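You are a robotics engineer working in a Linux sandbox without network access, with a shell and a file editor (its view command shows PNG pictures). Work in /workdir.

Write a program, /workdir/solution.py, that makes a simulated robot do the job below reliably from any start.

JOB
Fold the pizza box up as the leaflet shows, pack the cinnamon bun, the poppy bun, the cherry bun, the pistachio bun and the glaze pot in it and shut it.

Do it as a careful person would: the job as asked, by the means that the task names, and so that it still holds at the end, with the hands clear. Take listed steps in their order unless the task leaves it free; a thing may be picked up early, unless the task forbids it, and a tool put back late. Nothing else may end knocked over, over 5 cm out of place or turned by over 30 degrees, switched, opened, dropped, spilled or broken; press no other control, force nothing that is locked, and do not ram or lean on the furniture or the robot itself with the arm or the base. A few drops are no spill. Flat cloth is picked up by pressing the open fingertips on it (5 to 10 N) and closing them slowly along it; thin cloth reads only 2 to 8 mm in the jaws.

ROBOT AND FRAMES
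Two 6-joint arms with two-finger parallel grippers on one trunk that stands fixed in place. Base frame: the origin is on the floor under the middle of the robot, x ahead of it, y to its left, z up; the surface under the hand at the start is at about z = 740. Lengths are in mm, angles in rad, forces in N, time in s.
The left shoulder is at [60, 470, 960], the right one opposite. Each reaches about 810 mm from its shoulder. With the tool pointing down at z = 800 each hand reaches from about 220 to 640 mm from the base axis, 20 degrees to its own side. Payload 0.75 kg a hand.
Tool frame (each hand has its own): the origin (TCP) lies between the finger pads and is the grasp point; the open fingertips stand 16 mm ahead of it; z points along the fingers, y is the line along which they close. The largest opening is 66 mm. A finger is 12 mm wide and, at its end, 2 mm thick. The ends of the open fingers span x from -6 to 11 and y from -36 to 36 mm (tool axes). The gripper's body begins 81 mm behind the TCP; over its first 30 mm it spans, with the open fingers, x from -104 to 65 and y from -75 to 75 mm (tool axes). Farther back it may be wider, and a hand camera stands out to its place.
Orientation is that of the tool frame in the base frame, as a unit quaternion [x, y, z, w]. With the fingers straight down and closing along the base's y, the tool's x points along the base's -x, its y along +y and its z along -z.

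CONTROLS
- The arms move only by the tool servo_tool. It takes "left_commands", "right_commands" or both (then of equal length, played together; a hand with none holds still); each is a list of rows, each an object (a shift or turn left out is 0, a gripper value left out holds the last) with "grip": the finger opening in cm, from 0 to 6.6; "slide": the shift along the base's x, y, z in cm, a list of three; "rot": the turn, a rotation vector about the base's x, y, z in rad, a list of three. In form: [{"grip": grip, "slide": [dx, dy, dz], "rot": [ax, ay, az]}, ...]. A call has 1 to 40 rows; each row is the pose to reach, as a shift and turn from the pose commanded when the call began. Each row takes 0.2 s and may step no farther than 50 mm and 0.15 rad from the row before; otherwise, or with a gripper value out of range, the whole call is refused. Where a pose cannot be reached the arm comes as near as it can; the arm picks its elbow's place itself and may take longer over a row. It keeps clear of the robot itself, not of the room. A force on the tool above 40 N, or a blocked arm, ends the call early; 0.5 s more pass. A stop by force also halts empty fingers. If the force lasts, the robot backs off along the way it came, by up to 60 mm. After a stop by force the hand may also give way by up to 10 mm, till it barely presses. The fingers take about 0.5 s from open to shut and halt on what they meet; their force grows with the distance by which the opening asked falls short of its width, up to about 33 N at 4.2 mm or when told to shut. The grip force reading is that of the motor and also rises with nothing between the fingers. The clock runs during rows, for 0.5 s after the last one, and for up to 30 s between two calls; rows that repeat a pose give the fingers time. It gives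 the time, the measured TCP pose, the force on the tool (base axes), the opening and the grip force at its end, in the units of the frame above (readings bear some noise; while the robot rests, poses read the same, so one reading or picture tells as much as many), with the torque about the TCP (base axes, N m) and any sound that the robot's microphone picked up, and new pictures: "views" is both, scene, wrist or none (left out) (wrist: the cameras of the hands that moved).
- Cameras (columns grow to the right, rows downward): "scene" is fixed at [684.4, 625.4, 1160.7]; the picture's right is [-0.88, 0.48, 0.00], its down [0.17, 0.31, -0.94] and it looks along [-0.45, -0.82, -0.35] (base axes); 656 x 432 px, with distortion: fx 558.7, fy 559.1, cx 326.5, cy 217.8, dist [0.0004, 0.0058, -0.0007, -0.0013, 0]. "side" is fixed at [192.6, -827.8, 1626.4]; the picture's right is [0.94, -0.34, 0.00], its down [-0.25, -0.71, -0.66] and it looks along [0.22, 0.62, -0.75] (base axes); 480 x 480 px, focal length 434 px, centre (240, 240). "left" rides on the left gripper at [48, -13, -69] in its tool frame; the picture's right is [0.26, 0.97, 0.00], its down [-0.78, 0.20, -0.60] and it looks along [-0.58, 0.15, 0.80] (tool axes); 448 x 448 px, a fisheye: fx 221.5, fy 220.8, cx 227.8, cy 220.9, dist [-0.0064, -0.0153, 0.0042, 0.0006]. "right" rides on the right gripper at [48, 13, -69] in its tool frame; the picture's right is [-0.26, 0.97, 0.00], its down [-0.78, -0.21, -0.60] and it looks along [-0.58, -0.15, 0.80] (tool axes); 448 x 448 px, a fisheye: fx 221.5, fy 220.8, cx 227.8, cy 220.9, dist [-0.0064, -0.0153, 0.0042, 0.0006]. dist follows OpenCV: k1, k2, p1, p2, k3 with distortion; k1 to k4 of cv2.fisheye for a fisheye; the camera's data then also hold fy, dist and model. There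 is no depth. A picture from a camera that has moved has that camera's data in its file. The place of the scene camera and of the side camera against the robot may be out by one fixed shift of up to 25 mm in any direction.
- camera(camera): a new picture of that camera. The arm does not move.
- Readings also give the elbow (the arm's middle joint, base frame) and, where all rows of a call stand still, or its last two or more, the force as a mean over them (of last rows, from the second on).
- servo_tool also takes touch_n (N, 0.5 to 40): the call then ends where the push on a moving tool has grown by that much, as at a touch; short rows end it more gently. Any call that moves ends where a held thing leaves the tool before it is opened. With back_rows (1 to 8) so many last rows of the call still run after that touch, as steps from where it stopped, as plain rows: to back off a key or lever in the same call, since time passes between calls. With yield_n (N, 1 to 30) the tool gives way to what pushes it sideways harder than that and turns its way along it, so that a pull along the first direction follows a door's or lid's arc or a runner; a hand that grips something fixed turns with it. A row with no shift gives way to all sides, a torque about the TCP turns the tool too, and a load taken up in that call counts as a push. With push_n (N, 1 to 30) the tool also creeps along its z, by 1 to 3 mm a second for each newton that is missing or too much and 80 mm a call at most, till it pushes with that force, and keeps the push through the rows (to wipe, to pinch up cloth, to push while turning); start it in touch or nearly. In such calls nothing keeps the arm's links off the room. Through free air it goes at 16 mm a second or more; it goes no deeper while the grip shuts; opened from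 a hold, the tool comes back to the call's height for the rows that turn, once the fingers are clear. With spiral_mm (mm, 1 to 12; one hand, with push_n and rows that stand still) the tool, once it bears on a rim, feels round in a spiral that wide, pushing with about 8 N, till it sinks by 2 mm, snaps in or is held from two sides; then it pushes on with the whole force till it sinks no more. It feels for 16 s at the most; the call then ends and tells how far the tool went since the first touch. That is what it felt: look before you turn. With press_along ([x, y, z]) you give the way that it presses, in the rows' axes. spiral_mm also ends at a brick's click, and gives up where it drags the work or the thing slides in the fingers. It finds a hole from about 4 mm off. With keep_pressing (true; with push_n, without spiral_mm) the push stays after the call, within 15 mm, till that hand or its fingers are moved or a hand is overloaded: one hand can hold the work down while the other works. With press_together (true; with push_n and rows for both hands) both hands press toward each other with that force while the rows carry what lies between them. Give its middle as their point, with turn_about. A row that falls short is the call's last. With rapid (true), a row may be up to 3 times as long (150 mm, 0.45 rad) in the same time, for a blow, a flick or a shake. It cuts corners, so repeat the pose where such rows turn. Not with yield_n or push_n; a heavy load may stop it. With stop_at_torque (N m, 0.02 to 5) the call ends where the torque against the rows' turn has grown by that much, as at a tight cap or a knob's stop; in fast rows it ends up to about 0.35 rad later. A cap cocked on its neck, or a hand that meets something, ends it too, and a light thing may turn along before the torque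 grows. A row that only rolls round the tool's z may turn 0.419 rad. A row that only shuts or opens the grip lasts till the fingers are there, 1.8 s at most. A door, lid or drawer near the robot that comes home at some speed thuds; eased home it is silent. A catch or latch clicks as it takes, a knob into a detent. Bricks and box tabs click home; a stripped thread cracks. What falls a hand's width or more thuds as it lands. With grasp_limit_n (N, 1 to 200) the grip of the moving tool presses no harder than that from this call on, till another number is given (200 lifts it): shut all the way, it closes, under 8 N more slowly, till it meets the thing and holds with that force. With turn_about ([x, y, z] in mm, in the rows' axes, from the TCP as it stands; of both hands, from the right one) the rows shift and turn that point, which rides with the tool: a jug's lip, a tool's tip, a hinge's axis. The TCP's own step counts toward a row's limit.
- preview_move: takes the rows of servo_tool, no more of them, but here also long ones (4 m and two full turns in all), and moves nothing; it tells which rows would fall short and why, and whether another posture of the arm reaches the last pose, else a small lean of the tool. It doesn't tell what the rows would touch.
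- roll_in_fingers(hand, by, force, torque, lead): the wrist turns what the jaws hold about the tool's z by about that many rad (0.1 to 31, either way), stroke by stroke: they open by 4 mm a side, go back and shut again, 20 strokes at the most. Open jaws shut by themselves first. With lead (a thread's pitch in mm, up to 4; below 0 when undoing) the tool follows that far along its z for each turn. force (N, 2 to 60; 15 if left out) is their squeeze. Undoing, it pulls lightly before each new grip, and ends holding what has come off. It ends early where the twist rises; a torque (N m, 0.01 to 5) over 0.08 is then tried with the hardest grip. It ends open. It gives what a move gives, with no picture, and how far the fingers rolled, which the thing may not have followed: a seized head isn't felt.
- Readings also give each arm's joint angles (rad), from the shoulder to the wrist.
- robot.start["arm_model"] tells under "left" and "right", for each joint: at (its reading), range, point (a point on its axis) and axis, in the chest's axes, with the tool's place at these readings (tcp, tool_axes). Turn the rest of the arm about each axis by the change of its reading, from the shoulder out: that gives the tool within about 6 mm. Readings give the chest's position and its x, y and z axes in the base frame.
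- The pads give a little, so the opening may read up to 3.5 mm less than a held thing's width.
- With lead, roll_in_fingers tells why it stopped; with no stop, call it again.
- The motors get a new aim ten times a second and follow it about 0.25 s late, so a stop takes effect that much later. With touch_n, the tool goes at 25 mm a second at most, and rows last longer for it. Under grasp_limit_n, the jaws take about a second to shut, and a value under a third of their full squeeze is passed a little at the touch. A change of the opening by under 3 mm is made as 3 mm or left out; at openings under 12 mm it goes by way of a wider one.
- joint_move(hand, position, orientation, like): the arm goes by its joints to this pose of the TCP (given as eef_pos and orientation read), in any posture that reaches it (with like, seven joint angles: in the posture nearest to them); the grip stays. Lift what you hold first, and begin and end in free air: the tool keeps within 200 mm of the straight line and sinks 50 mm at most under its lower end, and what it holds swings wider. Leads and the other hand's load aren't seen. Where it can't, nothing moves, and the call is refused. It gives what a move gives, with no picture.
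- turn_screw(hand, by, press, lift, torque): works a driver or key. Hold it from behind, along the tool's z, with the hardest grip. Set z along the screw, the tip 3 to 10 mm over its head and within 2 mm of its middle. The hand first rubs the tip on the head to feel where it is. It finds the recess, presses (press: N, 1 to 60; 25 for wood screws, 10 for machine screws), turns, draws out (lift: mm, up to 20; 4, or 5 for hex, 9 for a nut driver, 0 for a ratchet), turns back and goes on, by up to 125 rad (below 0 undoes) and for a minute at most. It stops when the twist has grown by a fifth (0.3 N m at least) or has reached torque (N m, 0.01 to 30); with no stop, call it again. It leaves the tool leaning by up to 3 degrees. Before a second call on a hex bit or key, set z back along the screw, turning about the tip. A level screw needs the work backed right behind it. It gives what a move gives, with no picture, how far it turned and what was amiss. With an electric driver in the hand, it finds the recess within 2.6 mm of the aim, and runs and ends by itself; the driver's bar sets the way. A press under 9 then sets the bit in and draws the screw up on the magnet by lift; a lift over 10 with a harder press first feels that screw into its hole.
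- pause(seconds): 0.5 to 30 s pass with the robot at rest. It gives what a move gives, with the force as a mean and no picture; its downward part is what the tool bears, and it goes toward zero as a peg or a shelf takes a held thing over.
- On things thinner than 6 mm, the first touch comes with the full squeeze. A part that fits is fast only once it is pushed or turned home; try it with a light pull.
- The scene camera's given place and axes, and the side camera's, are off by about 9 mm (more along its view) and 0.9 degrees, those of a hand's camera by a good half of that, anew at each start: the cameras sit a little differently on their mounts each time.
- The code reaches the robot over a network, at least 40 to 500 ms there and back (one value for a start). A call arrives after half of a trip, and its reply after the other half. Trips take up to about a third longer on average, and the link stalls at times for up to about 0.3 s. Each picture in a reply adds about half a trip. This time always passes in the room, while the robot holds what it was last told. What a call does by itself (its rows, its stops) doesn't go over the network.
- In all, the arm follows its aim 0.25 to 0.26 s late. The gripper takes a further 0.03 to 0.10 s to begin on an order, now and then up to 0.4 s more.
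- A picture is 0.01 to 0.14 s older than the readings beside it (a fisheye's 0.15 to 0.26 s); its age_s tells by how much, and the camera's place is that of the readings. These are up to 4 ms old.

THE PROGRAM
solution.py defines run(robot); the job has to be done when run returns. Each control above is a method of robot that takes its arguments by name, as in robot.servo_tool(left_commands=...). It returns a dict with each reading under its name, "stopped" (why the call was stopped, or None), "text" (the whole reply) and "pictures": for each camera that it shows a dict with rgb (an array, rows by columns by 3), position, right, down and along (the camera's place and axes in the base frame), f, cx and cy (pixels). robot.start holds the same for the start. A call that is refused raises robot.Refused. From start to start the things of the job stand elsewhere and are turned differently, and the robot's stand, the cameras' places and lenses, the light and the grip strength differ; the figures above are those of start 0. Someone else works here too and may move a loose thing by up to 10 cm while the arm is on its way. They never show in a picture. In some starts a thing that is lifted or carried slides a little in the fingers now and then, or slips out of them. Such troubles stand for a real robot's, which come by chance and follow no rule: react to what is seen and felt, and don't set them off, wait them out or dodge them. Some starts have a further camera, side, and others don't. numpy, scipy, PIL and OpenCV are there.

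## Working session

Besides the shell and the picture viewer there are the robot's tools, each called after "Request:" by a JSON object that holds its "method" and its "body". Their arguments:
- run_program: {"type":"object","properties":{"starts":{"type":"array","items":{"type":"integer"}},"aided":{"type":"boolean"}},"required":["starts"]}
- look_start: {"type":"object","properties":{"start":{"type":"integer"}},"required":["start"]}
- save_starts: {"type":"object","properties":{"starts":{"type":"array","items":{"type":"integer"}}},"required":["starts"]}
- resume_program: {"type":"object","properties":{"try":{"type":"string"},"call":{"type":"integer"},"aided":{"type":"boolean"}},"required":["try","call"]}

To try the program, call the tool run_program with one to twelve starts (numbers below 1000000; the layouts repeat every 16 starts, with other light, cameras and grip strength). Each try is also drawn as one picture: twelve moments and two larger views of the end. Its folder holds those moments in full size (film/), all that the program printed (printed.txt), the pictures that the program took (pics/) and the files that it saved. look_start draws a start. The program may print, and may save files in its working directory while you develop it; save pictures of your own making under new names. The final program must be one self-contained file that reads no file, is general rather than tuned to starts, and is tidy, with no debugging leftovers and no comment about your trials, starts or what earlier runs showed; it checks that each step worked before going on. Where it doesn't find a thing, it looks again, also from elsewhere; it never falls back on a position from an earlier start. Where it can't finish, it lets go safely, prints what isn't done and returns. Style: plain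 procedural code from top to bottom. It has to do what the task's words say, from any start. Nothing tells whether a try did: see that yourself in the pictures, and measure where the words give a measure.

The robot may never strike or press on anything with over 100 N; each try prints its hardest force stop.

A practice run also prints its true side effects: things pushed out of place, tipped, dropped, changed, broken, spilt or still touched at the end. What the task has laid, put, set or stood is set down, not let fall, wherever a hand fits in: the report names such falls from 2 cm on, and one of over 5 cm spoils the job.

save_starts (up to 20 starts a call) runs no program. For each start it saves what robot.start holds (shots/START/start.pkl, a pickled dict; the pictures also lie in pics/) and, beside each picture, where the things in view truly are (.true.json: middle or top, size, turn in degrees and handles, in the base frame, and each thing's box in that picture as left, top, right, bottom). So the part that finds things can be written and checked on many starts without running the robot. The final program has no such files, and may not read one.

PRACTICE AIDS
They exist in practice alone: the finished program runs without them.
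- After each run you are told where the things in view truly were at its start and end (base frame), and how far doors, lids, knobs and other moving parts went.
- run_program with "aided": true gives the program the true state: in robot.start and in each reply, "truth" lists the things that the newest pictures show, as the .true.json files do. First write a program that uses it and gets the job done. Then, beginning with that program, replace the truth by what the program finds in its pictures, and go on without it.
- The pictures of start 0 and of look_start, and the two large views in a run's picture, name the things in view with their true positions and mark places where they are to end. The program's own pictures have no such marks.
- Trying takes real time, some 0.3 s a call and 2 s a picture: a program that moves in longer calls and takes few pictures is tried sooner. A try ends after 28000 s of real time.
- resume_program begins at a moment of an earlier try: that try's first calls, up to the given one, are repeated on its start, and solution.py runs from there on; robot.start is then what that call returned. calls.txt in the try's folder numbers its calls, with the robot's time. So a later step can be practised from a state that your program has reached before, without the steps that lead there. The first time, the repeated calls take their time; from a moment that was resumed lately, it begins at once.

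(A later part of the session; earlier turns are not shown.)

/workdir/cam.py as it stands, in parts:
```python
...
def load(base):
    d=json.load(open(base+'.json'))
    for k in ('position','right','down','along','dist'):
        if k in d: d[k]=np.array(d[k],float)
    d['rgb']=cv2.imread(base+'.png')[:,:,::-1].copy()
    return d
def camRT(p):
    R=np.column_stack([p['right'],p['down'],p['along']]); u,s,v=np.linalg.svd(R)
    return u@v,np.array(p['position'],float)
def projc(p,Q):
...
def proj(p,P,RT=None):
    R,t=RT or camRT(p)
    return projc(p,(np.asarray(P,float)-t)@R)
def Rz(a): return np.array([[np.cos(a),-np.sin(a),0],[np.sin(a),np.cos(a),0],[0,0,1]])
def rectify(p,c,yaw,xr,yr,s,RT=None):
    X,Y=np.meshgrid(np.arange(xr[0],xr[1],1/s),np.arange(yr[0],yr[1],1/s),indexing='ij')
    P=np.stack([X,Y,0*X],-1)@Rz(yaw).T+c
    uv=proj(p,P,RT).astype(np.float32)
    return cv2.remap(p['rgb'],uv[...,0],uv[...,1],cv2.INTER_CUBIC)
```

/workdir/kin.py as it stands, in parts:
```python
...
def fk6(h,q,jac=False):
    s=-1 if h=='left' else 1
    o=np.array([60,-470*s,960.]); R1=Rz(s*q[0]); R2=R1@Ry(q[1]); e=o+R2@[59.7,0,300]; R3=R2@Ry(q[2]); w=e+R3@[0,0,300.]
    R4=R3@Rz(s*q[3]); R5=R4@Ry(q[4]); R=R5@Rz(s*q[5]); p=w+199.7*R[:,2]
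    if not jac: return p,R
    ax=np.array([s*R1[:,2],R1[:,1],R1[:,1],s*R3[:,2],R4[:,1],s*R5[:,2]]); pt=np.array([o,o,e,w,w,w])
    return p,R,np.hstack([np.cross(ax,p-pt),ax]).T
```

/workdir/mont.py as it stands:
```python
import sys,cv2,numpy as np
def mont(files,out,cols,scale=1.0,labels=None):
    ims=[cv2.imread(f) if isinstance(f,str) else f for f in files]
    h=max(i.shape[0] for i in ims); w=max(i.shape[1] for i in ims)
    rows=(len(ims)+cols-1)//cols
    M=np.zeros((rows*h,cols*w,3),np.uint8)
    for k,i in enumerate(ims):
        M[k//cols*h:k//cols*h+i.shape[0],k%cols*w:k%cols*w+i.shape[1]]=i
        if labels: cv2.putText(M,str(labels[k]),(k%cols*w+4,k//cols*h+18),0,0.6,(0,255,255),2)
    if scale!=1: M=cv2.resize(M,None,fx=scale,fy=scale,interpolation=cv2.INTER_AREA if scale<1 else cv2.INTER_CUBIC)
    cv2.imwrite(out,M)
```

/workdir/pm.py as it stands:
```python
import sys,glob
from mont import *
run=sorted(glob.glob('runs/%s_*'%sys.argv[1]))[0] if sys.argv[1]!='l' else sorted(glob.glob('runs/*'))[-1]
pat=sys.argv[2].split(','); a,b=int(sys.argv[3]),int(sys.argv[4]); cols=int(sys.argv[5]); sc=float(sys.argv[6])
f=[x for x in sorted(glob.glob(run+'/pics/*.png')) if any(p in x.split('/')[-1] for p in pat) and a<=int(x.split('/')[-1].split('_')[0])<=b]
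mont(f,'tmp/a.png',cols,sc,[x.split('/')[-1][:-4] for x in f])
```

View /workdir/tmp/a.png

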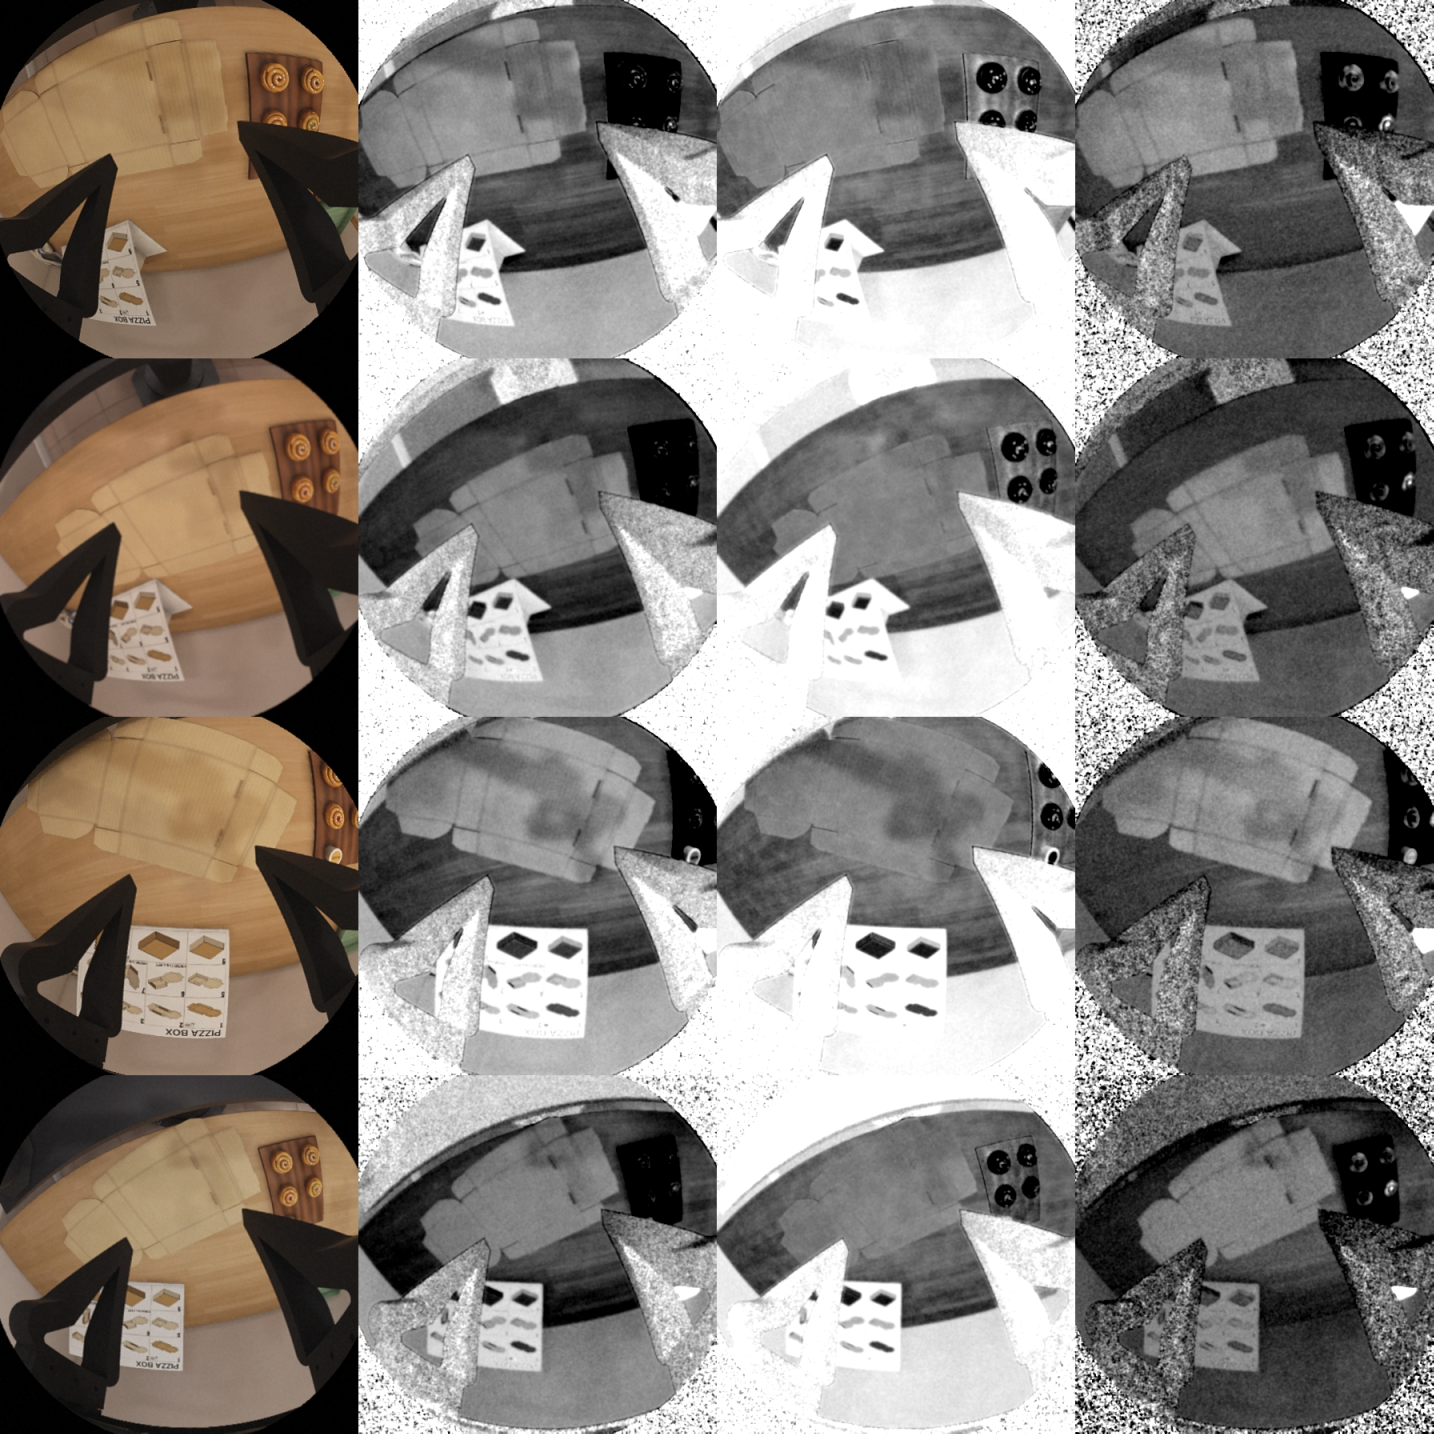

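```bash
cd /workdir; cat > fit0.py <<'E'
from cam import *
from scipy.ndimage import map_coordinates, gaussian_filter1d
import pickle
HALF=[(0,-206),(30,-206),(33,-209),(66,-209),(69,-206),(87,-206),(90,-156),(91.5,-152),(133,-152),(143,-132),(143,-94),(144.5,-93),(144.5,93),(143,94),(143,132),(133,152),(93,152),(88,153),(108,170),(121,190),(130,215),(130,316),(88,332),(83,334),(72,377.5),(0,377.5)]
CRE=[((91.5,-93),(91.5,93)),((0,96.5),(88,96.5)),((0,149.7),(86,149.7)),((0,333.4),(82,333.4)),((87,158),(87,328)),((0,-96.5),(30,-96.5)),((95,93.3),(140,93.3)),((95,-93.3),(140,-93.3)),((92.3,-148),(92.3,-98)),((92.3,148),(92.3,98)),((36,-90.5),(66,-90.5))]
def samples(step=7):
    P=[];N=[];K=[]
    for kind,segs in ((0,list(zip(HALF,HALF[1:]))),(1,CRE)):
        for a,b in segs:
            a=np.array(a,float);b=np.array(b,float);L=np.linalg.norm(b-a)
            if L<12: continue
            n=int(L//step); d=(b-a)/L
            for u in (np.arange(n)+.5)/n:
                for s in (1,-1):
                    P.append(np.r_[(a+(b-a)*u)*[s,1],3]); N.append([-d[1]*s,d[0],0]); K.append(kind)
    return np.array(P),np.array(N),np.array(K)
def chans(rgb):
    x=np.log(cv2.GaussianBlur(rgb.astype(np.float32),(0,0),0.7)+4)
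    C=(x[...,1]-x[...,0])-.45*(x[...,2]-x[...,1]); Y=x[...,:2].mean(-1)
    bad=cv2.dilate((rgb.max(-1)<55).astype(np.uint8),np.ones((1,1)))
    bad=cv2.dilate(cv2.morphologyEx(bad,cv2.MORPH_OPEN,np.ones((7,7))),np.ones((7,7)))
    return C,Y,bad
def fit(p,R,t,P,N,K,sched=(20,14,9,6,4,3,2,1.5,1.5)):
    C,Y,bad=chans(p['rgb']); H,W=C.shape
    T=np.cross(N,[0,0,1])
    for sig in sched:
        uv=proj(p,P,(R,t)); tu=proj(p,P+T,(R,t))-uv; tu/=np.linalg.norm(tu,axis=1)[:,None]
        n=np.c_[-tu[:,1],tu[:,0]]; n*=np.sign(((proj(p,P+N,(R,t))-uv)*n).sum(1))[:,None]
        r=int(2.5*sig+4); d=np.arange(-r,r+.1,0.5)
        g=uv[:,None,None,:]+d[None,:,None,None]*n[:,None,None,:]+np.arange(-3,4,1.5)[None,None,:,None]*tu[:,None,None,:]
        co=[g[...,1],g[...,0]]
        c=map_coordinates(C,co,order=1).mean(2); y=map_coordinates(Y,co,order=1).mean(2); b=map_coordinates(bad,co,order=0,cval=1).max(2)
        s0=gaussian_filter1d(c,2.4,order=1,axis=1)/0.006; s1=gaussian_filter1d(y,2.6,order=2,axis=1)/0.003
        s=np.clip(np.where(K[:,None]==0,s0,s1),0,None)*(1-b)
        pk=np.zeros_like(s); pk[:,1:-1]=(s[:,1:-1]>s[:,:-2])&(s[:,1:-1]>=s[:,2:])&(b[:,2:]==0)&(b[:,:-2]==0)
        off=np.zeros_like(s); off[:,1:-1]=.25*(s[:,:-2]-s[:,2:])/np.minimum(s[:,:-2]-2*s[:,1:-1]+s[:,2:],-1e-9)
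        D=d+off*pk; sc=pk*s**3/(0.4+s**3)
        Q=(P-t)@R; J=np.zeros((len(P),6))
        for k in range(6):
            e=np.zeros(6); e[k]=1
            J[:,k]=((projc(p,Q-e[:3]*.1-np.cross(e[3:]*1e-3,Q))-uv)*n).sum(1)/(.1 if k<3 else 1e-3)
        x=np.zeros(6); pr=np.diag(1/np.array([10,10,10,.06,.06,.06])**2)
        for it in range(5):
            w=sc*np.exp(-.5*((D-(J@x)[:,None])/sig)**2); ws=w.sum(1); m=(w*D).sum(1)/(ws+1e-9); ww=ws/(ws+0.15)
            Hs=J.T@(J*ww[:,None]); x=np.linalg.solve(Hs+pr*sig**2,J.T@(ww*m))
        t=t+R@x[:3]; R=R@Rot.from_rotvec(x[3:]).as_matrix()
    vis=b[:,len(d)//2]==0
    return R,t,ww[vis].mean(),vis.sum(),np.sqrt(((m-J@x)**2*ww).sum()/ww.sum()),Hs
def boxpose(TR):
    A=[];Bq=[]
    loc={'':(0,0),' right front ear':(118,-122.6),' left front ear':(-118,-122.6),' right side':(118,0),' left side':(-118,0),' front wall':(0,-123.2),' wall top':(0,-153),' inner wall':(0,-182.3),' back wall':(0,123.2),' right back ear':(118,122.6),' left back ear':(-118,122.6)}
    for k,v in loc.items():
        if 'pizza box'+k in TR: A.append(complex(*v)); Bq.append(complex(*TR['pizza box'+k]['centre'][:2]))
    A=np.array(A);Bq=np.array(Bq); r=((Bq-Bq.mean())*np.conj(A-A.mean())).sum(); r/=abs(r); c=Bq.mean()-r*A.mean()
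    return np.array([c.real,c.imag,740]),np.angle(r)
if __name__=='__main__':
    P0,N0,K=samples(); acc=0;cnt=0; OUT={}
    for s in (0,3,15):
        TR,L=pickle.load(open(f'runs/007_start{s}/log.pkl','rb')); c,yaw=boxpose(TR); B=Rz(yaw)
        for a in L:
            p=a['pic']; R0,t0=camRT(p)
            R,t,q,nv,rms,Hs=fit(p,R0,t0,P0@B.T+c,N0@B.T,K)
            a.update(Rc=R,tc=t,qual=q,nv=nv,Hs=Hs)
            if s==0: print(s,a['h'],'%.2f %d %.2f'%(q,nv,rms),(t-t0)@R0,np.degrees(Rot.from_matrix(R0.T@R).as_rotvec()))
            if q>0.6 and a['h']=='right':
                im=rectify(p,c+[0,0,3],yaw,(-160,160),(-225,395),3,(R,t)).astype(np.float32)
                X,Y=np.meshgrid(np.arange(-160,160,1/3),np.arange(-225,395,1/3),indexing='ij'); Pw=np.stack([X,Y,0*X],-1)@B.T+c
                dd=np.linalg.norm(Pw-t,axis=-1); w=((t[2]-743)/dd)**4/dd**4*cv2.erode((im.max(-1)>70).astype(np.uint8),np.ones((31,31)))
                acc=acc+im*w[...,None]; cnt=cnt+w
        OUT[s]=(c,yaw,L)
    pickle.dump(OUT,open('tmp/calib.pkl','wb'))
    im=(acc+acc[::-1])/(cnt+cnt[::-1]+1e-20)[...,None]; im=np.clip((im-im.mean((0,1)))*3+im.mean((0,1)),0,255).astype(np.uint8)[:,:,::-1].copy()
    f=lambda x,y:(int((y+225)*3),int((x+160)*3))
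    for a,b in list(zip(HALF,HALF[1:]))+CRE: cv2.line(im,f(-a[0],a[1]),f(-b[0],b[1]),(255,0,0),1)
    cv2.imwrite('tmp/a.png',im)
E
python3 fit0.py
```

```text
0 right 0.68 229 0.56 [-3.7 -3.4  9.7] [ 1.3 -1.8  3.8]
0 right 0.73 363 0.83 [-2.6  1.3  9.8] [ 0.8 -0.3  3.4]
0 right 0.71 350 0.67 [-2.2 -1.5 10.7] [ 1.3 -0.7  3.5]
0 right 0.64 197 0.96 [-0.7 -1.   8.8] [ 2.2 -2.8  2. ]
0 right 0.68 262 0.89 [ 1.2 -0.3  8.6] [ 1.5 -3.2  3.3]
0 right 0.70 284 0.80 [1.3 1.7 7. ] [ 2.4 -2.5  2.9]
0 right 0.69 268 0.85 [-1.4  0.2 10.2] [ 2.2 -1.8  3.3]
0 right 0.71 394 0.58 [-1.6 -0.5 10.1] [ 2.2 -3.4  1.8]
0 right 0.74 391 0.78 [-0.8  0.7 11.3] [-0.7 -1.9  4.1]
0 right 0.73 391 0.76 [-3.4 -0.4 10.5] [-1.7 -2.1  3.9]
0 right 0.74 348 0.59 [-2.6 -2.9  9.8] [ 2.  -1.9  3.3]
0 right 0.72 351 0.75 [-3.2  2.2  9.2] [ 2.5 -1.5  2.1]
0 right 0.74 154 0.69 [-2.1 -0.4  9.7] [-0.9 -0.8  3.2]
0 right 0.75 341 0.84 [-3.6 -1.8 12.1] [-0.9 -0.   3.4]
0 right 0.68 267 1.01 [-2.7  0.9 11.3] [ 0.6 -0.   3.4]
0 right 0.72 288 0.69 [-2.3  0.  10.4] [ 0.5 -2.2  4.3]
0 right 0.75 281 0.65 [-1.7 -2.1  9.7] [-1.2 -0.8  3.5]
0 right 0.62 238 1.07 [-3.8 -0.7 10.3] [ 2.  -0.7  2.7]
0 right 0.65 268 1.02 [-1.5  1.9 11.2] [ 0.3 -1.1  4.2]
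0 right 0.75 334 0.70 [-3.2 -1.6  9.6] [ 0.5 -0.4  3.6]
0 right 0.66 209 0.93 [-0.4 -0.1  9.8] [ 1.7 -1.5  3.7]
0 right 0.74 363 0.61 [-1.5  0.9  9.9] [ 1.9 -3.   2.3]
0 right 0.63 209 0.77 [-2.3 -3.4 11.4] [-1.2 -0.9  4. ]
0 right 0.74 181 0.56 [-1.9 -2.6 10.3] [-0.8 -1.8  4.2]
0 right 0.65 232 0.94 [-3.8 -3.1 10.9] [ 1.6 -2.5  3.1]
0 right 0.64 228 0.85 [-1.4 -0.8 11.3] [ 1.1 -3.8  2.8]
0 right 0.72 360 0.73 [-1.9  0.4  9.8] [ 2.3 -2.8  1.8]
0 right 0.76 240 0.59 [-1.8 -1.3 10.3] [ 0.5 -1.   3.7]
0 right 0.66 204 0.57 [-3.3  1.1 10.2] [-1.6 -2.4  4. ]
0 right 0.62 194 0.79 [-2.7 -2.7 10.3] [ 1.2 -0.9  4.3]
0 left 0.72 353 0.76 [ 0.8  1.6 -3.6] [ 0.3 -1.5  3.5]
0 left 0.76 300 0.64 [-0.7  4.1 -1.3] [ 0.3 -1.4  2.8]
0 left 0.73 387 0.51 [ 1.6  3.8 -4. ] [ 0.3 -1.8  2.6]
0 left 0.72 212 0.71 [ 1.3 -0.1 -3.5] [-0.  -1.9  3.4]
0 left 0.71 356 0.64 [ 1.8  5.2 -3.8] [ 0.4 -1.8  2.4]
0 left 0.74 96 0.85 [ 2.   1.8 -1.8] [-1.  -2.   2.6]
0 left 0.73 282 0.63 [-0.4  3.9 -2.2] [-0.  -1.3  3.6]
0 left 0.72 236 0.64 [ 1.8  0.1 -1.1] [ 0.  -1.5  3.8]
0 left 0.71 246 0.64 [0.7 3.5 0.5] [-0.3 -1.   3.1]
0 left 0.74 258 0.63 [ 0.4  1.8 -2. ] [-0.4 -1.7  2.9]
0 left 0.72 285 0.65 [ 1.7  4.2 -1.2] [ 0.2 -1.7  2.6]
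0 left 0.68 413 0.72 [ 0.   3.8 -0.3] [ 0.8 -2.1  2.8]
0 left 0.75 222 0.74 [ 1.4 -1.  -2.4] [ 0.2 -1.2  3.7]
0 left 0.75 348 0.65 [ 1.   1.4 -2.1] [-0.  -1.3  2.5]
0 left 0.73 423 0.72 [ 0.7  2.8 -1.7] [ 0.5 -1.7  2.8]
0 left 0.75 348 0.67 [ 1.8  3.3 -2.7] [ 0.  -1.6  3. ]
```

View /workdir/tmp/a.png

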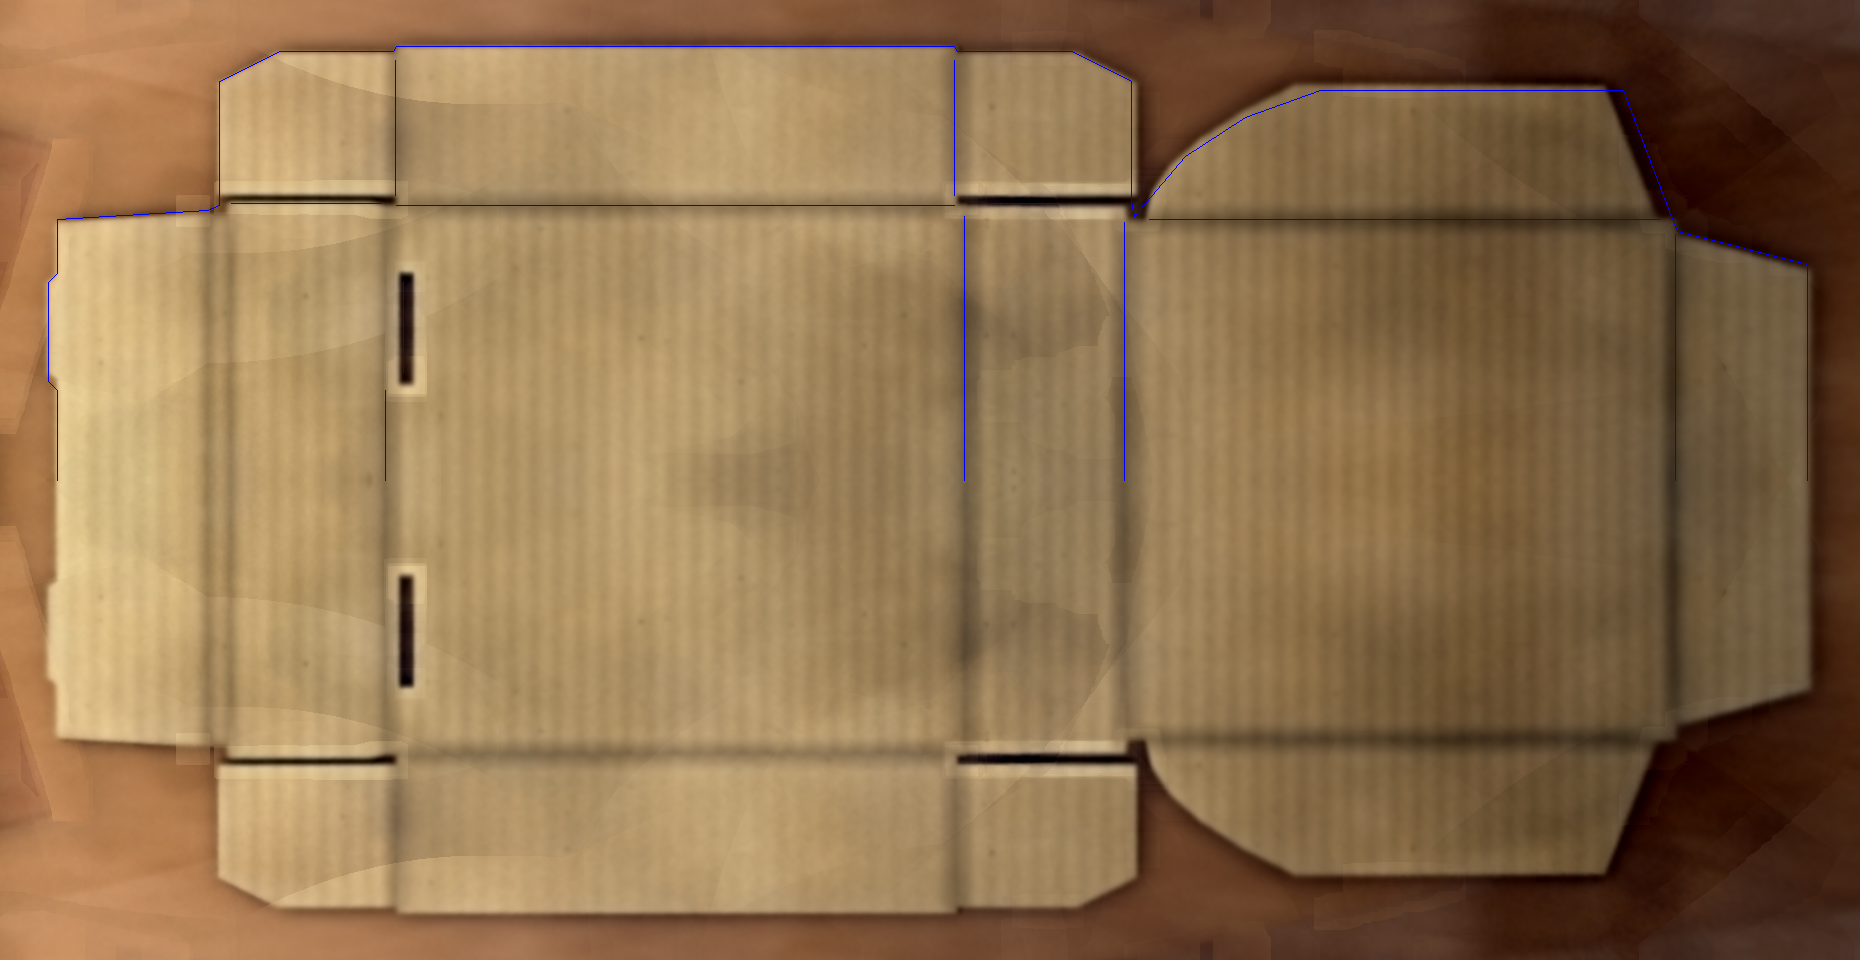

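```bash
cd /workdir; python3 - <<'E'
s=open('fit0.py').read()
import re
s=re.sub(r'HALF=.*',"HALF=[(0,-206),(33,-206),(34,-209),(66,-209),(67,-206),(86,-206),(88.7,-156),(94,-152.5),(132.5,-152.5),(142.5,-133),(142.5,-94),(144.5,-93),(144.5,93),(142.5,94),(142.5,133),(132.5,152.5),(94,152.5),(87,156.5),(97,159.5),(107,168.5),(115,180.5),(131.5,206.5),(131.5,309.5),(87,326.5),(81.5,333.5),(70,377.7),(0,377.7)]",s,1)
s=s.replace('92.3','93').replace('-90.5','-89.8').replace("if s==0: print","if 0: print")
open('fit0.py','w').write(s)
E
python3 fit0.py; cat > cal1.py <<'E'
from kin import *
from cam import camRT
from scipy.optimize import least_squares
OUT=pickle.load(open('tmp/calib.pkl','rb'))
def grav(h,q):
    p,R,J=fk6(h,q,True); c=-110*R[:,2]-15*R[:,0]
    Jc=J[:3]+np.cross(J[3:].T,c).T
    return -Jc[2]/100
def mount(h,a):
    p,R=fk6(h,a['q']); R=Rot.from_quat(a['quat']).as_matrix(); Rc,tc=camRT(a['pic']); return R.T@Rc,R.T@(tc-a['pr'])
def model(h,a,x,M,mode):
    g=grav(h,a['q']); q=a['q']+x[:6]
    if 'f' in mode: q=q+x[12:18]*g
    if 's' in mode: q=q+x[18:24]*np.tanh(g/0.03)
    if 'd' in mode: q=q+x[24:30]*np.sign(a['dq'])
    p,R=fk6(h,q); Rc=R@M[0]@Rot.from_rotvec(x[9:12]).as_matrix(); tc=p+R@(M[1]+x[6:9]*100)
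    if 'b' in mode: tc=tc+x[30:33]*100
    return Rc,tc,p,R
for s,(c,yaw,L) in OUT.items():
  for h in ('right','left'):
    A=[a for a in L if a['h']==h and a['qual']>.6]; Ms=[mount(h,a) for a in A]; M=(Rot.from_matrix([m[0] for m in Ms]).mean().as_matrix(),np.mean([m[1] for m in Ms],0))
    for mode in ('','f','fs','fd','fsdb'):
        def res(x,raw=False):
            r=[]
            for a in A:
                Rc,tc,p,R=model(h,a,x,M,mode); dt=(tc-a['tc'])@Rc; dr=Rot.from_matrix(a['Rc'].T@Rc).as_rotvec()
                tip=M[0].T@(np.array([0,0,16])-M[1])
                r.append(np.r_[dt+np.cross(dr,tip),np.degrees(dr)*3])
            return np.array(r) if raw else np.r_[np.ravel(r),x/0.05]
        o=least_squares(res,np.zeros(33)); r=res(o.x,True)
        print(s,h,mode,len(A),'tip rms',r[:,:3].std(0),'rot',r[:,3:].std(0)/3)
        if mode in('fsdb',): print('     off',np.degrees(o.x[:6]),'mnt',o.x[6:9]*100,np.degrees(o.x[9:12]),'\n     flex',np.degrees(o.x[12:18]),'sg',np.degrees(o.x[18:24]),'dir',np.degrees(o.x[24:30]),o.x[30:]*100)
E
python3 cal1.py
```

```text
0 right  30 tip rms [0.7 1.  0.6] rot [0.2 0.2 0.1]
0 right f 30 tip rms [0.7 0.8 0.6] rot [0.2 0.2 0.1]
0 right fs 30 tip rms [0.7 0.8 0.6] rot [0.2 0.2 0.1]
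0 right fd 30 tip rms [0.7 0.7 0.6] rot [0.2 0.2 0.1]
0 right fsdb 30 tip rms [0.5 0.4 0.5] rot [0.2 0.2 0.1]
     off [-0.6  0.1 -0.1  2.1 -0.7  1. ] mnt [-4.7 -3.5 10.3] [-0.  -1.3  1.1] 
     flex [ 0.  -0.   0.2  0.1 -0.   0.2] sg [-0.   0.1 -0.1  0.   0.   0. ] dir [-0.  -0.  -0.  -0.  -0.  -0.1] [-1.2 -2.8  1.4]
0 left  16 tip rms [0.7 1.  1.3] rot [0.2 0.3 0.3]
0 left f 16 tip rms [0.6 0.9 1.3] rot [0.2 0.3 0.3]
0 left fs 16 tip rms [0.6 0.9 1.4] rot [0.2 0.3 0.3]
0 left fd 16 tip rms [0.6 0.8 1.2] rot [0.2 0.2 0.2]
0 left fsdb 16 tip rms [0.7 0.8 1.2] rot [0.1 0.2 0.2]
     off [ 0.4  0.  -0.1 -0.3  0.5 -1.3] mnt [-1.7  0.3 -2.3] [-0.1 -0.5  1.3] 
     flex [-0.   0.  -0.2 -0.   0.1 -0.6] sg [-0.   0.  -0.1 -0.   0.4 -0. ] dir [-0.  -0.1 -0.1 -0.2 -0.1 -0.1] [ 2.7  2.4 -1.7]
3 right  30 tip rms [1.4 1.1 1.1] rot [0.2 0.3 0.2]
3 right f 30 tip rms [1.3 1.  0.9] rot [0.2 0.2 0.2]
3 right fs 30 tip rms [1.3 1.  0.9] rot [0.2 0.2 0.2]
3 right fd 30 tip rms [1.1 0.9 0.8] rot [0.2 0.2 0.2]
3 right fsdb 30 tip rms [0.5 0.6 0.6] rot [0.2 0.2 0.2]
     off [-0.5  0.2 -0.4  2.   1.8 -1.5] mnt [ 8.  -4.4 -5.8] [ 0.4 -0.   0.4] 
     flex [-0.  -0.1  0.2 -0.2 -0.1  0.2] sg [ 0.   0.2 -0.4  0.1  0.1  0.1] dir [-0.1 -0.   0.  -0.1 -0.  -0.1] [ 4.8 -3.   1.2]
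3 left  14 tip rms [0.7 0.7 0.6] rot [0.2 0.2 0.2]
3 left f 14 tip rms [0.7 0.6 0.6] rot [0.2 0.2 0.2]
3 left fs 14 tip rms [0.7 0.6 0.6] rot [0.2 0.2 0.2]
3 left fd 14 tip rms [0.6 0.5 0.6] rot [0.2 0.2 0.1]
3 left fsdb 14 tip rms [0.5 0.5 0.5] rot [0.2 0.2 0.1]
     off [ 1.   0.1 -0.1 -2.9 -0.1 -0.9] mnt [-0.8  2.1  6.3] [-0.5  0.2  0.7] 
     flex [ 0.   0.  -0.1  0.3  0.4 -1. ] sg [-0.   0.1 -0.1 -0.1 -0.1  0. ] dir [-0.1 -0.  -0.1 -0.1 -0.  -0. ] [ 0.2 -1.8 -2.6]
15 right  30 tip rms [1.8 1.8 1.5] rot [0.3 0.4 0.2]
15 right f 30 tip rms [1.6 1.3 1.1] rot [0.3 0.3 0.3]
15 right fs 30 tip rms [1.6 1.3 1.1] rot [0.3 0.3 0.3]
15 right fd 30 tip rms [1.6 1.2 1.1] rot [0.3 0.3 0.3]
15 right fsdb 30 tip rms [0.7 0.8 0.8] rot [0.2 0.2 0.2]
     off [-0.6  0.1 -0.2  1.3 -2.8  0.2] mnt [-2.8  8.4  2.7] [-0.1  1.6 -1.7] 
     flex [-0.  -0.   0.2 -0.1  0.6 -0.4] sg [-0.   0.1 -0.2  0.1 -0.1  0. ] dir [-0.1 -0.  -0.1 -0.1  0.  -0.1] [-8.8 -0.4  3.1]
15 left  16 tip rms [0.7 1.1 1.3] rot [0.4 0.4 0.2]
15 left f 16 tip rms [0.7 1.1 1.2] rot [0.4 0.4 0.2]
15 left fs 16 tip rms [0.7 1.1 1.2] rot [0.4 0.4 0.2]
15 left fd 16 tip rms [0.6 0.9 1. ] rot [0.3 0.2 0.2]
15 left fsdb 16 tip rms [0.7 0.7 0.9] rot [0.3 0.2 0.2]
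     off [-0.5  0.1 -0.5  1.9 -0.3 -1.4] mnt [ 0.3  0.  -4.7] [-0.2 -0.4  1.5] 
     flex [-0.  -0.1  0.5  0.   0.1 -0.7] sg [-0.   0.1 -0.5 -0.1  0.5 -0.1] dir [-0.1 -0.  -0.  -0.2 -0.1 -0.1] [ 3.1  0.3 -3.2]<stdin>:3: DeprecationWarning: 'count' is passed as positional argument
```

```bash
cd /workdir
cat > core.py <<'E'
import numpy as np
import cv2
from scipy.ndimage import map_coordinates, gaussian_filter1d
from scipy.optimize import least_squares
from scipy.spatial.transform import Rotation

TABLE = 740.0
UP = np.array([0.0, 0.0, 1.0])
TIP = 16.0
JOINT_LO = np.array([-3.054, -1.815, 0.035, -3.054, -1.832, -3.054])
JOINT_HI = np.array([3.054, 1.221, 3.106, 3.054, 2.199, 3.054])
JOINT_STIFFNESS = np.array([57.0, 105.0, 170.0, 25.0, 32.0, 8.0])
ARM = {}
NOW = {}


class Stuck(Exception):
    """The job can't be carried on."""


def unit(v):
    v = np.asarray(v, float)
    return v / np.linalg.norm(v)


def rot_x(a):
    return np.array([[1, 0, 0], [0, np.cos(a), -np.sin(a)], [0, np.sin(a), np.cos(a)]])


def rot_y(a):
    return np.array([[np.cos(a), 0, np.sin(a)], [0, 1, 0], [-np.sin(a), 0, np.cos(a)]])


def rot_z(a):
    return np.array([[np.cos(a), -np.sin(a), 0], [np.sin(a), np.cos(a), 0], [0, 0, 1]])


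def turn(rotvec):
    return Rotation.from_rotvec(rotvec).as_matrix()


def turn_between(R0, R1):
    return Rotation.from_matrix(R1 @ R0.T).as_rotvec()


def tool_axes(along, closing):
    z = unit(along)
    y = unit(np.asarray(closing, float) - z * (z @ closing))
    return np.column_stack([np.cross(y, z), y, z])


def forward(hand, q, jacobian=False):
    """Fingertip pose of an ideal arm at the joint angles q."""
    s = -1 if hand == "left" else 1
    shoulder = np.array([60.0, -470.0 * s, 960.0])
    R1 = rot_z(s * q[0])
    R2 = R1 @ rot_y(q[1])
    elbow = shoulder + R2 @ [59.7, 0, 300]
    R3 = R2 @ rot_y(q[2])
    wrist = elbow + 300 * R3[:, 2]
    R4 = R3 @ rot_z(s * q[3])
    R = R4 @ rot_y(q[4]) @ rot_z(s * q[5])
    tip = wrist + (199.7 + TIP) * R[:, 2]
    if not jacobian:
        return tip, R
    axes = np.array([s * UP, R1[:, 1], R1[:, 1], s * R3[:, 2], R4[:, 1], s * R[:, 2]])
    return np.cross(axes, tip - np.array([shoulder, shoulder, elbow, wrist, wrist, wrist])).T


def inverse(hand, tip, R):
    """Joint angles of an ideal arm for a fingertip pose, or None beyond its reach."""
    s = -1 if hand == "left" else 1
    w = tip - (199.7 + TIP) * R[:, 2] - [60.0, -470.0 * s, 960.0]
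    upper, fore, kink = np.hypot(59.7, 300), 300.0, np.arctan2(59.7, 300)
    c = (w @ w - upper ** 2 - fore ** 2) / (2 * upper * fore)
    if abs(c) > 1:
        return None
    bend, heading = np.arccos(c), np.arctan2(w[1], w[0])
    q2 = np.arctan2(np.hypot(w[0], w[1]), w[2]) - np.arctan2(fore * np.sin(bend), upper + fore * c) - kink
    M = (rot_z(heading) @ rot_y(q2 + bend + kink)).T @ R
    return np.array([s * heading, q2, bend + kink, s * np.arctan2(M[1, 2], M[0, 2]),
                     np.arccos(np.clip(M[2, 2], -1, 1)), s * np.arctan2(M[2, 1], -M[2, 0])])


def true_pose(hand, q=None, cal=None):
    """Calibrated fingertip pose. cal: joint offsets (6), shift of the arm (3), camera shift (3) and turn (3)."""
    cal = ARM[hand]["cal"] if cal is None else cal
    tip, R = forward(hand, (ARM[hand]["q"] if q is None else q) + cal[:6])
    return tip + cal[6:9], R


def joints_for(hand, tip, R):
    cal = ARM[hand]["cal"]
    q = inverse(hand, np.asarray(tip, float) - cal[6:9], R)
    return None if q is None else q - cal[:6]


def reachable(hand, tip, R, margin=0.05):
    q = joints_for(hand, tip, R)
    return q is not None and q[4] > 0.2 and bool(((q > JOINT_LO + margin) & (q < JOINT_HI - margin)).all())


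def joint_lag(q, side):
    """Reading minus command that friction leaves; side is +1 for a joint that was rising, -1 for a falling one."""
    radius = 306 * np.sin(q[1] + 0.196) + 300 * np.sin(q[1] + q[2])
    rising = np.array([-3.0, 2.5, -2.0, -4.0, -4.5, -5.0])
    falling = np.array([2.5, np.clip(10 + 0.07 * radius, 25, 43), 13.0, 3.5, 6.0, 4.0])
    return (rising * (1 + side) + falling * (1 - side)) / 2000


def take(reply):
    NOW["reply"] = reply
    for hand, arm in ARM.items():
        arm["q"] = np.array(reply[hand + "_joint angles"], float)[[0, 1, 3, 4, 5, 6]]
        arm["width"] = reply[hand + "_grip_width"]
    return reply


def send(commands, **options):
    """Plays equally long lists of (joint command, opening) for one or both hands."""
    poses = {}
    for hand, steps in commands.items():
        poses[hand] = [forward(hand, q) + (grip,) for q, grip in steps]
        poses[hand] = [(tip - TIP * R[:, 2], R, grip) for tip, R, grip in poses[hand]]
    rows = {hand: [] for hand in poses}
    count = len(next(iter(poses.values())))
    for i in range(count):
        before = {hand: poses[hand][i - 1] if i else ARM[hand]["sent"] for hand in poses}
        parts = 1 + int(max(max(np.linalg.norm(poses[hand][i][0] - before[hand][0]) / 48,
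                                np.linalg.norm(turn_between(before[hand][1], poses[hand][i][1])) / 0.145) for hand in poses))
        for hand in poses:
            (p0, R0), (p1, R1, grip) = before[hand][:2], poses[hand][i]
            rows[hand] += [(p0 + (p1 - p0) * u, turn(turn_between(R0, R1) * u) @ R0, grip) for u in np.arange(1, parts + 1) / parts]
    count = len(next(iter(rows.values())))
    for first in range(0, count, 40):
        call = dict(options)
        if first + 40 < count:
            call.pop("views", None)
        for hand in rows:
            p0, R0 = ARM[hand]["sent"]
            call[hand + "_commands"] = [{"slide": ((p - p0) / 10).tolist(), "rot": turn_between(R0, R).tolist(), "grip": grip / 10}
                                        for p, R, grip in rows[hand][first:first + 40]]
            ARM[hand]["sent"] = rows[hand][first:first + 40][-1][:2]
        reply = take(NOW["robot"].servo_tool(**call))
        if reply["stopped"] or "out of reach" in reply["text"]:
            print("SHORT", reply["stopped"], [l for l in reply["text"].split("\n") if "out of reach" in l])
            for hand in rows:
                if reply["stopped"] or hand + " hand out of reach" in reply["text"]:
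                    arm = ARM[hand]
                    tip, R = forward(hand, arm["q"] - joint_lag(arm["q"], arm["side"]))
                    arm["sent"], arm["aim"], arm["trim"] = (tip - TIP * R[:, 2], R), true_pose(hand), np.zeros(6)
            return False
    return True


def step(tip, R, grip=None, force=None):
    return np.asarray(tip, float), R, grip, force


def follow(paths, **options):
    """Moves the hands along lists of steps, one a row, making up for joint friction and adding the forces asked."""
    count = max(len(path) for path in paths.values())
    commands = {}
    for hand, path in paths.items():
        arm = ARM[hand]
        before = joints_for(hand, *arm["aim"])
        before = arm["q"] if before is None else before
        commands[hand] = []
        for tip, R, grip, force in path + path[-1:] * (count - len(path)):
            q = joints_for(hand, tip, R)
            if q is None:
                raise Stuck("a place is out of the %s hand's reach" % hand)
            arm["side"] = np.clip(arm["side"] + (q - before) / 0.0015, -1, 1)
            arm["trim"] = arm["trim"] * np.exp(-np.abs(q - before) / 0.03)
            arm["grip"] = arm["grip"] if grip is None else grip
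            command = q - joint_lag(q, arm["side"]) + arm["trim"]
            if force is not None:
                command = command + forward(hand, q, True).T @ force / 1000 / JOINT_STIFFNESS
            commands[hand].append((command, arm["grip"]))
            before = q
        arm["aim"] = path[-1][:2]
    return send(commands, **options)


def line(start, end, speed=120, grip=None, force=None):
    """Steps from one pose to another at about that many mm a second."""
    (p0, R0), (p1, R1) = start[:2], end[:2]
    p1, spin = np.asarray(p1, float), turn_between(R0, R1)
    count = int(np.ceil(max(np.linalg.norm(p1 - p0) / (0.2 * speed), np.linalg.norm(spin) / min(0.125, speed / 600), 0.5)))
    return [step(p0 + (p1 - p0) * u, turn(spin * u) @ R0, grip, force) for u in np.arange(1, count + 1) / count]


def move(hand, tip, R=None, speed=120, grip=None, force=None, hold=0, **options):
    aim = ARM[hand]["aim"]
    path = line(aim, (tip, aim[1] if R is None else R), speed, grip, force)
    return follow({hand: path + path[-1:] * hold}, **options)


def settle(hand, tolerance=1.2, tries=3):
    """In free air, trims the joint commands till the fingertips are at their aim."""
    arm = ARM[hand]
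    for _ in range(tries):
        if np.linalg.norm(true_pose(hand)[0] - arm["aim"][0]) < tolerance:
            break
        miss = joints_for(hand, *arm["aim"]) - arm["q"]
        off = np.abs(miss) > 0.0012
        onward = off & (miss * arm["side"] > 0)
        arm["trim"] = np.where(onward, arm["trim"] + np.clip(miss, -0.02, 0.02), np.where(off, 0, arm["trim"]))
        arm["side"] = np.where(off, np.sign(miss), arm["side"])
        follow({hand: [step(*arm["aim"])] * 2})
    return np.linalg.norm(true_pose(hand)[0] - arm["aim"][0])


def jump(hand, tip, R):
    """Goes by the joints to a pose in free air; the commanded pose is known exactly afterwards."""
    arm = ARM[hand]
    q = joints_for(hand, tip, R)
    arm["side"], arm["trim"] = np.sign(q - arm["q"]), np.zeros(6)
    command = q - joint_lag(q, arm["side"])
    p, Rc = forward(hand, command)
    p = p - TIP * Rc[:, 2]
    take(NOW["robot"].joint_move(hand=hand, position=p.tolist(), orientation=Rotation.from_matrix(Rc).as_quat().tolist(),
                                 like=np.insert(command, 2, 0).tolist()))
    arm["sent"], arm["aim"] = (p, Rc), (np.asarray(tip, float), R)


def begin(robot):
    NOW["robot"] = robot
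    for hand in ("left", "right"):
        ARM[hand] = {"cal": np.zeros(15), "side": np.zeros(6), "trim": np.zeros(6), "grip": 66.0}
    take(robot.start)
    for hand, arm in ARM.items():
        arm["aim"] = true_pose(hand)
        arm["sent"] = (arm["aim"][0] - TIP * arm["aim"][1][:, 2], arm["aim"][1])
E
cat > dbg.py <<'E'
import pickle
np.set_printoptions(precision=1,suppress=True,linewidth=200)
TR={}
def tr(tag=''):
    o=NOW['reply']; s=''
    for t in o.get('truth',[]):
        TR[t['name']]=t
        if 'now' in t and abs(t['now'])>0.5: s+=' %s=%.0f'%(''.join(w[0] for w in t['name'][10:].split()),t['now'])
        if t['name']=='pizza box': s+=' box %s %.0f t%s'%([int(v) for v in t['centre']],t['yaw'],t['tilt'])
    snd=[l for l in o['text'].split('\n') if not l.startswith(('left_','right_','chest','time_s','right joints','left joints'))]
    print('%s t=%.0f'%(tag,o['time_s']),s,snd or '')
def er(h,tag=''):
    p,R=true_pose(h); print('  ',tag,h,'aim',ARM[h]['aim'][0],'err',p-ARM[h]['aim'][0],'r',np.degrees(turn_between(ARM[h]['aim'][1],R)),'F',NOW['reply'][h+'_force'],'w',ARM[h]['width'])
E
cat core.py dbg.py > solution.py; cat >> solution.py <<'E'
def run(robot):
    begin(robot); L=[]
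    def snap(h):
        o=robot.camera(camera=h); L.append(dict(h=h,pic=o['pictures'][h],q={k:ARM[k]['q'] for k in ARM},w={k:ARM[k]['width'] for k in ARM}))
    RL=tool_axes([0.1,-0.6,-0.8],[1,0,0])
    jump('left',[380,60,880],RL); er('left')
    for a in (0,np.pi/2):
      R=tool_axes([0,0,-1],[np.sin(a),np.cos(a),0])
      jump('right',[380,-120,820],R); er('right'); print(settle('right')); er('right')
      for g in (66,0):
        move('right',[380,-120,820],grip=g,hold=3); snap('left'); snap('right')
    rng=np.random.default_rng(0)
    for k in range(14):
        move('right',ARM['right']['aim'][0]*.5+.5*np.array([380,-220,830])+rng.uniform(-1,1,3)*[40,15][k%2],speed=80); er('right'); print('       ',settle('right'),NOW['reply']['time_s'])
    pickle.dump(L,open('log.pkl','wb'))
E
```

```text
(no output)
```

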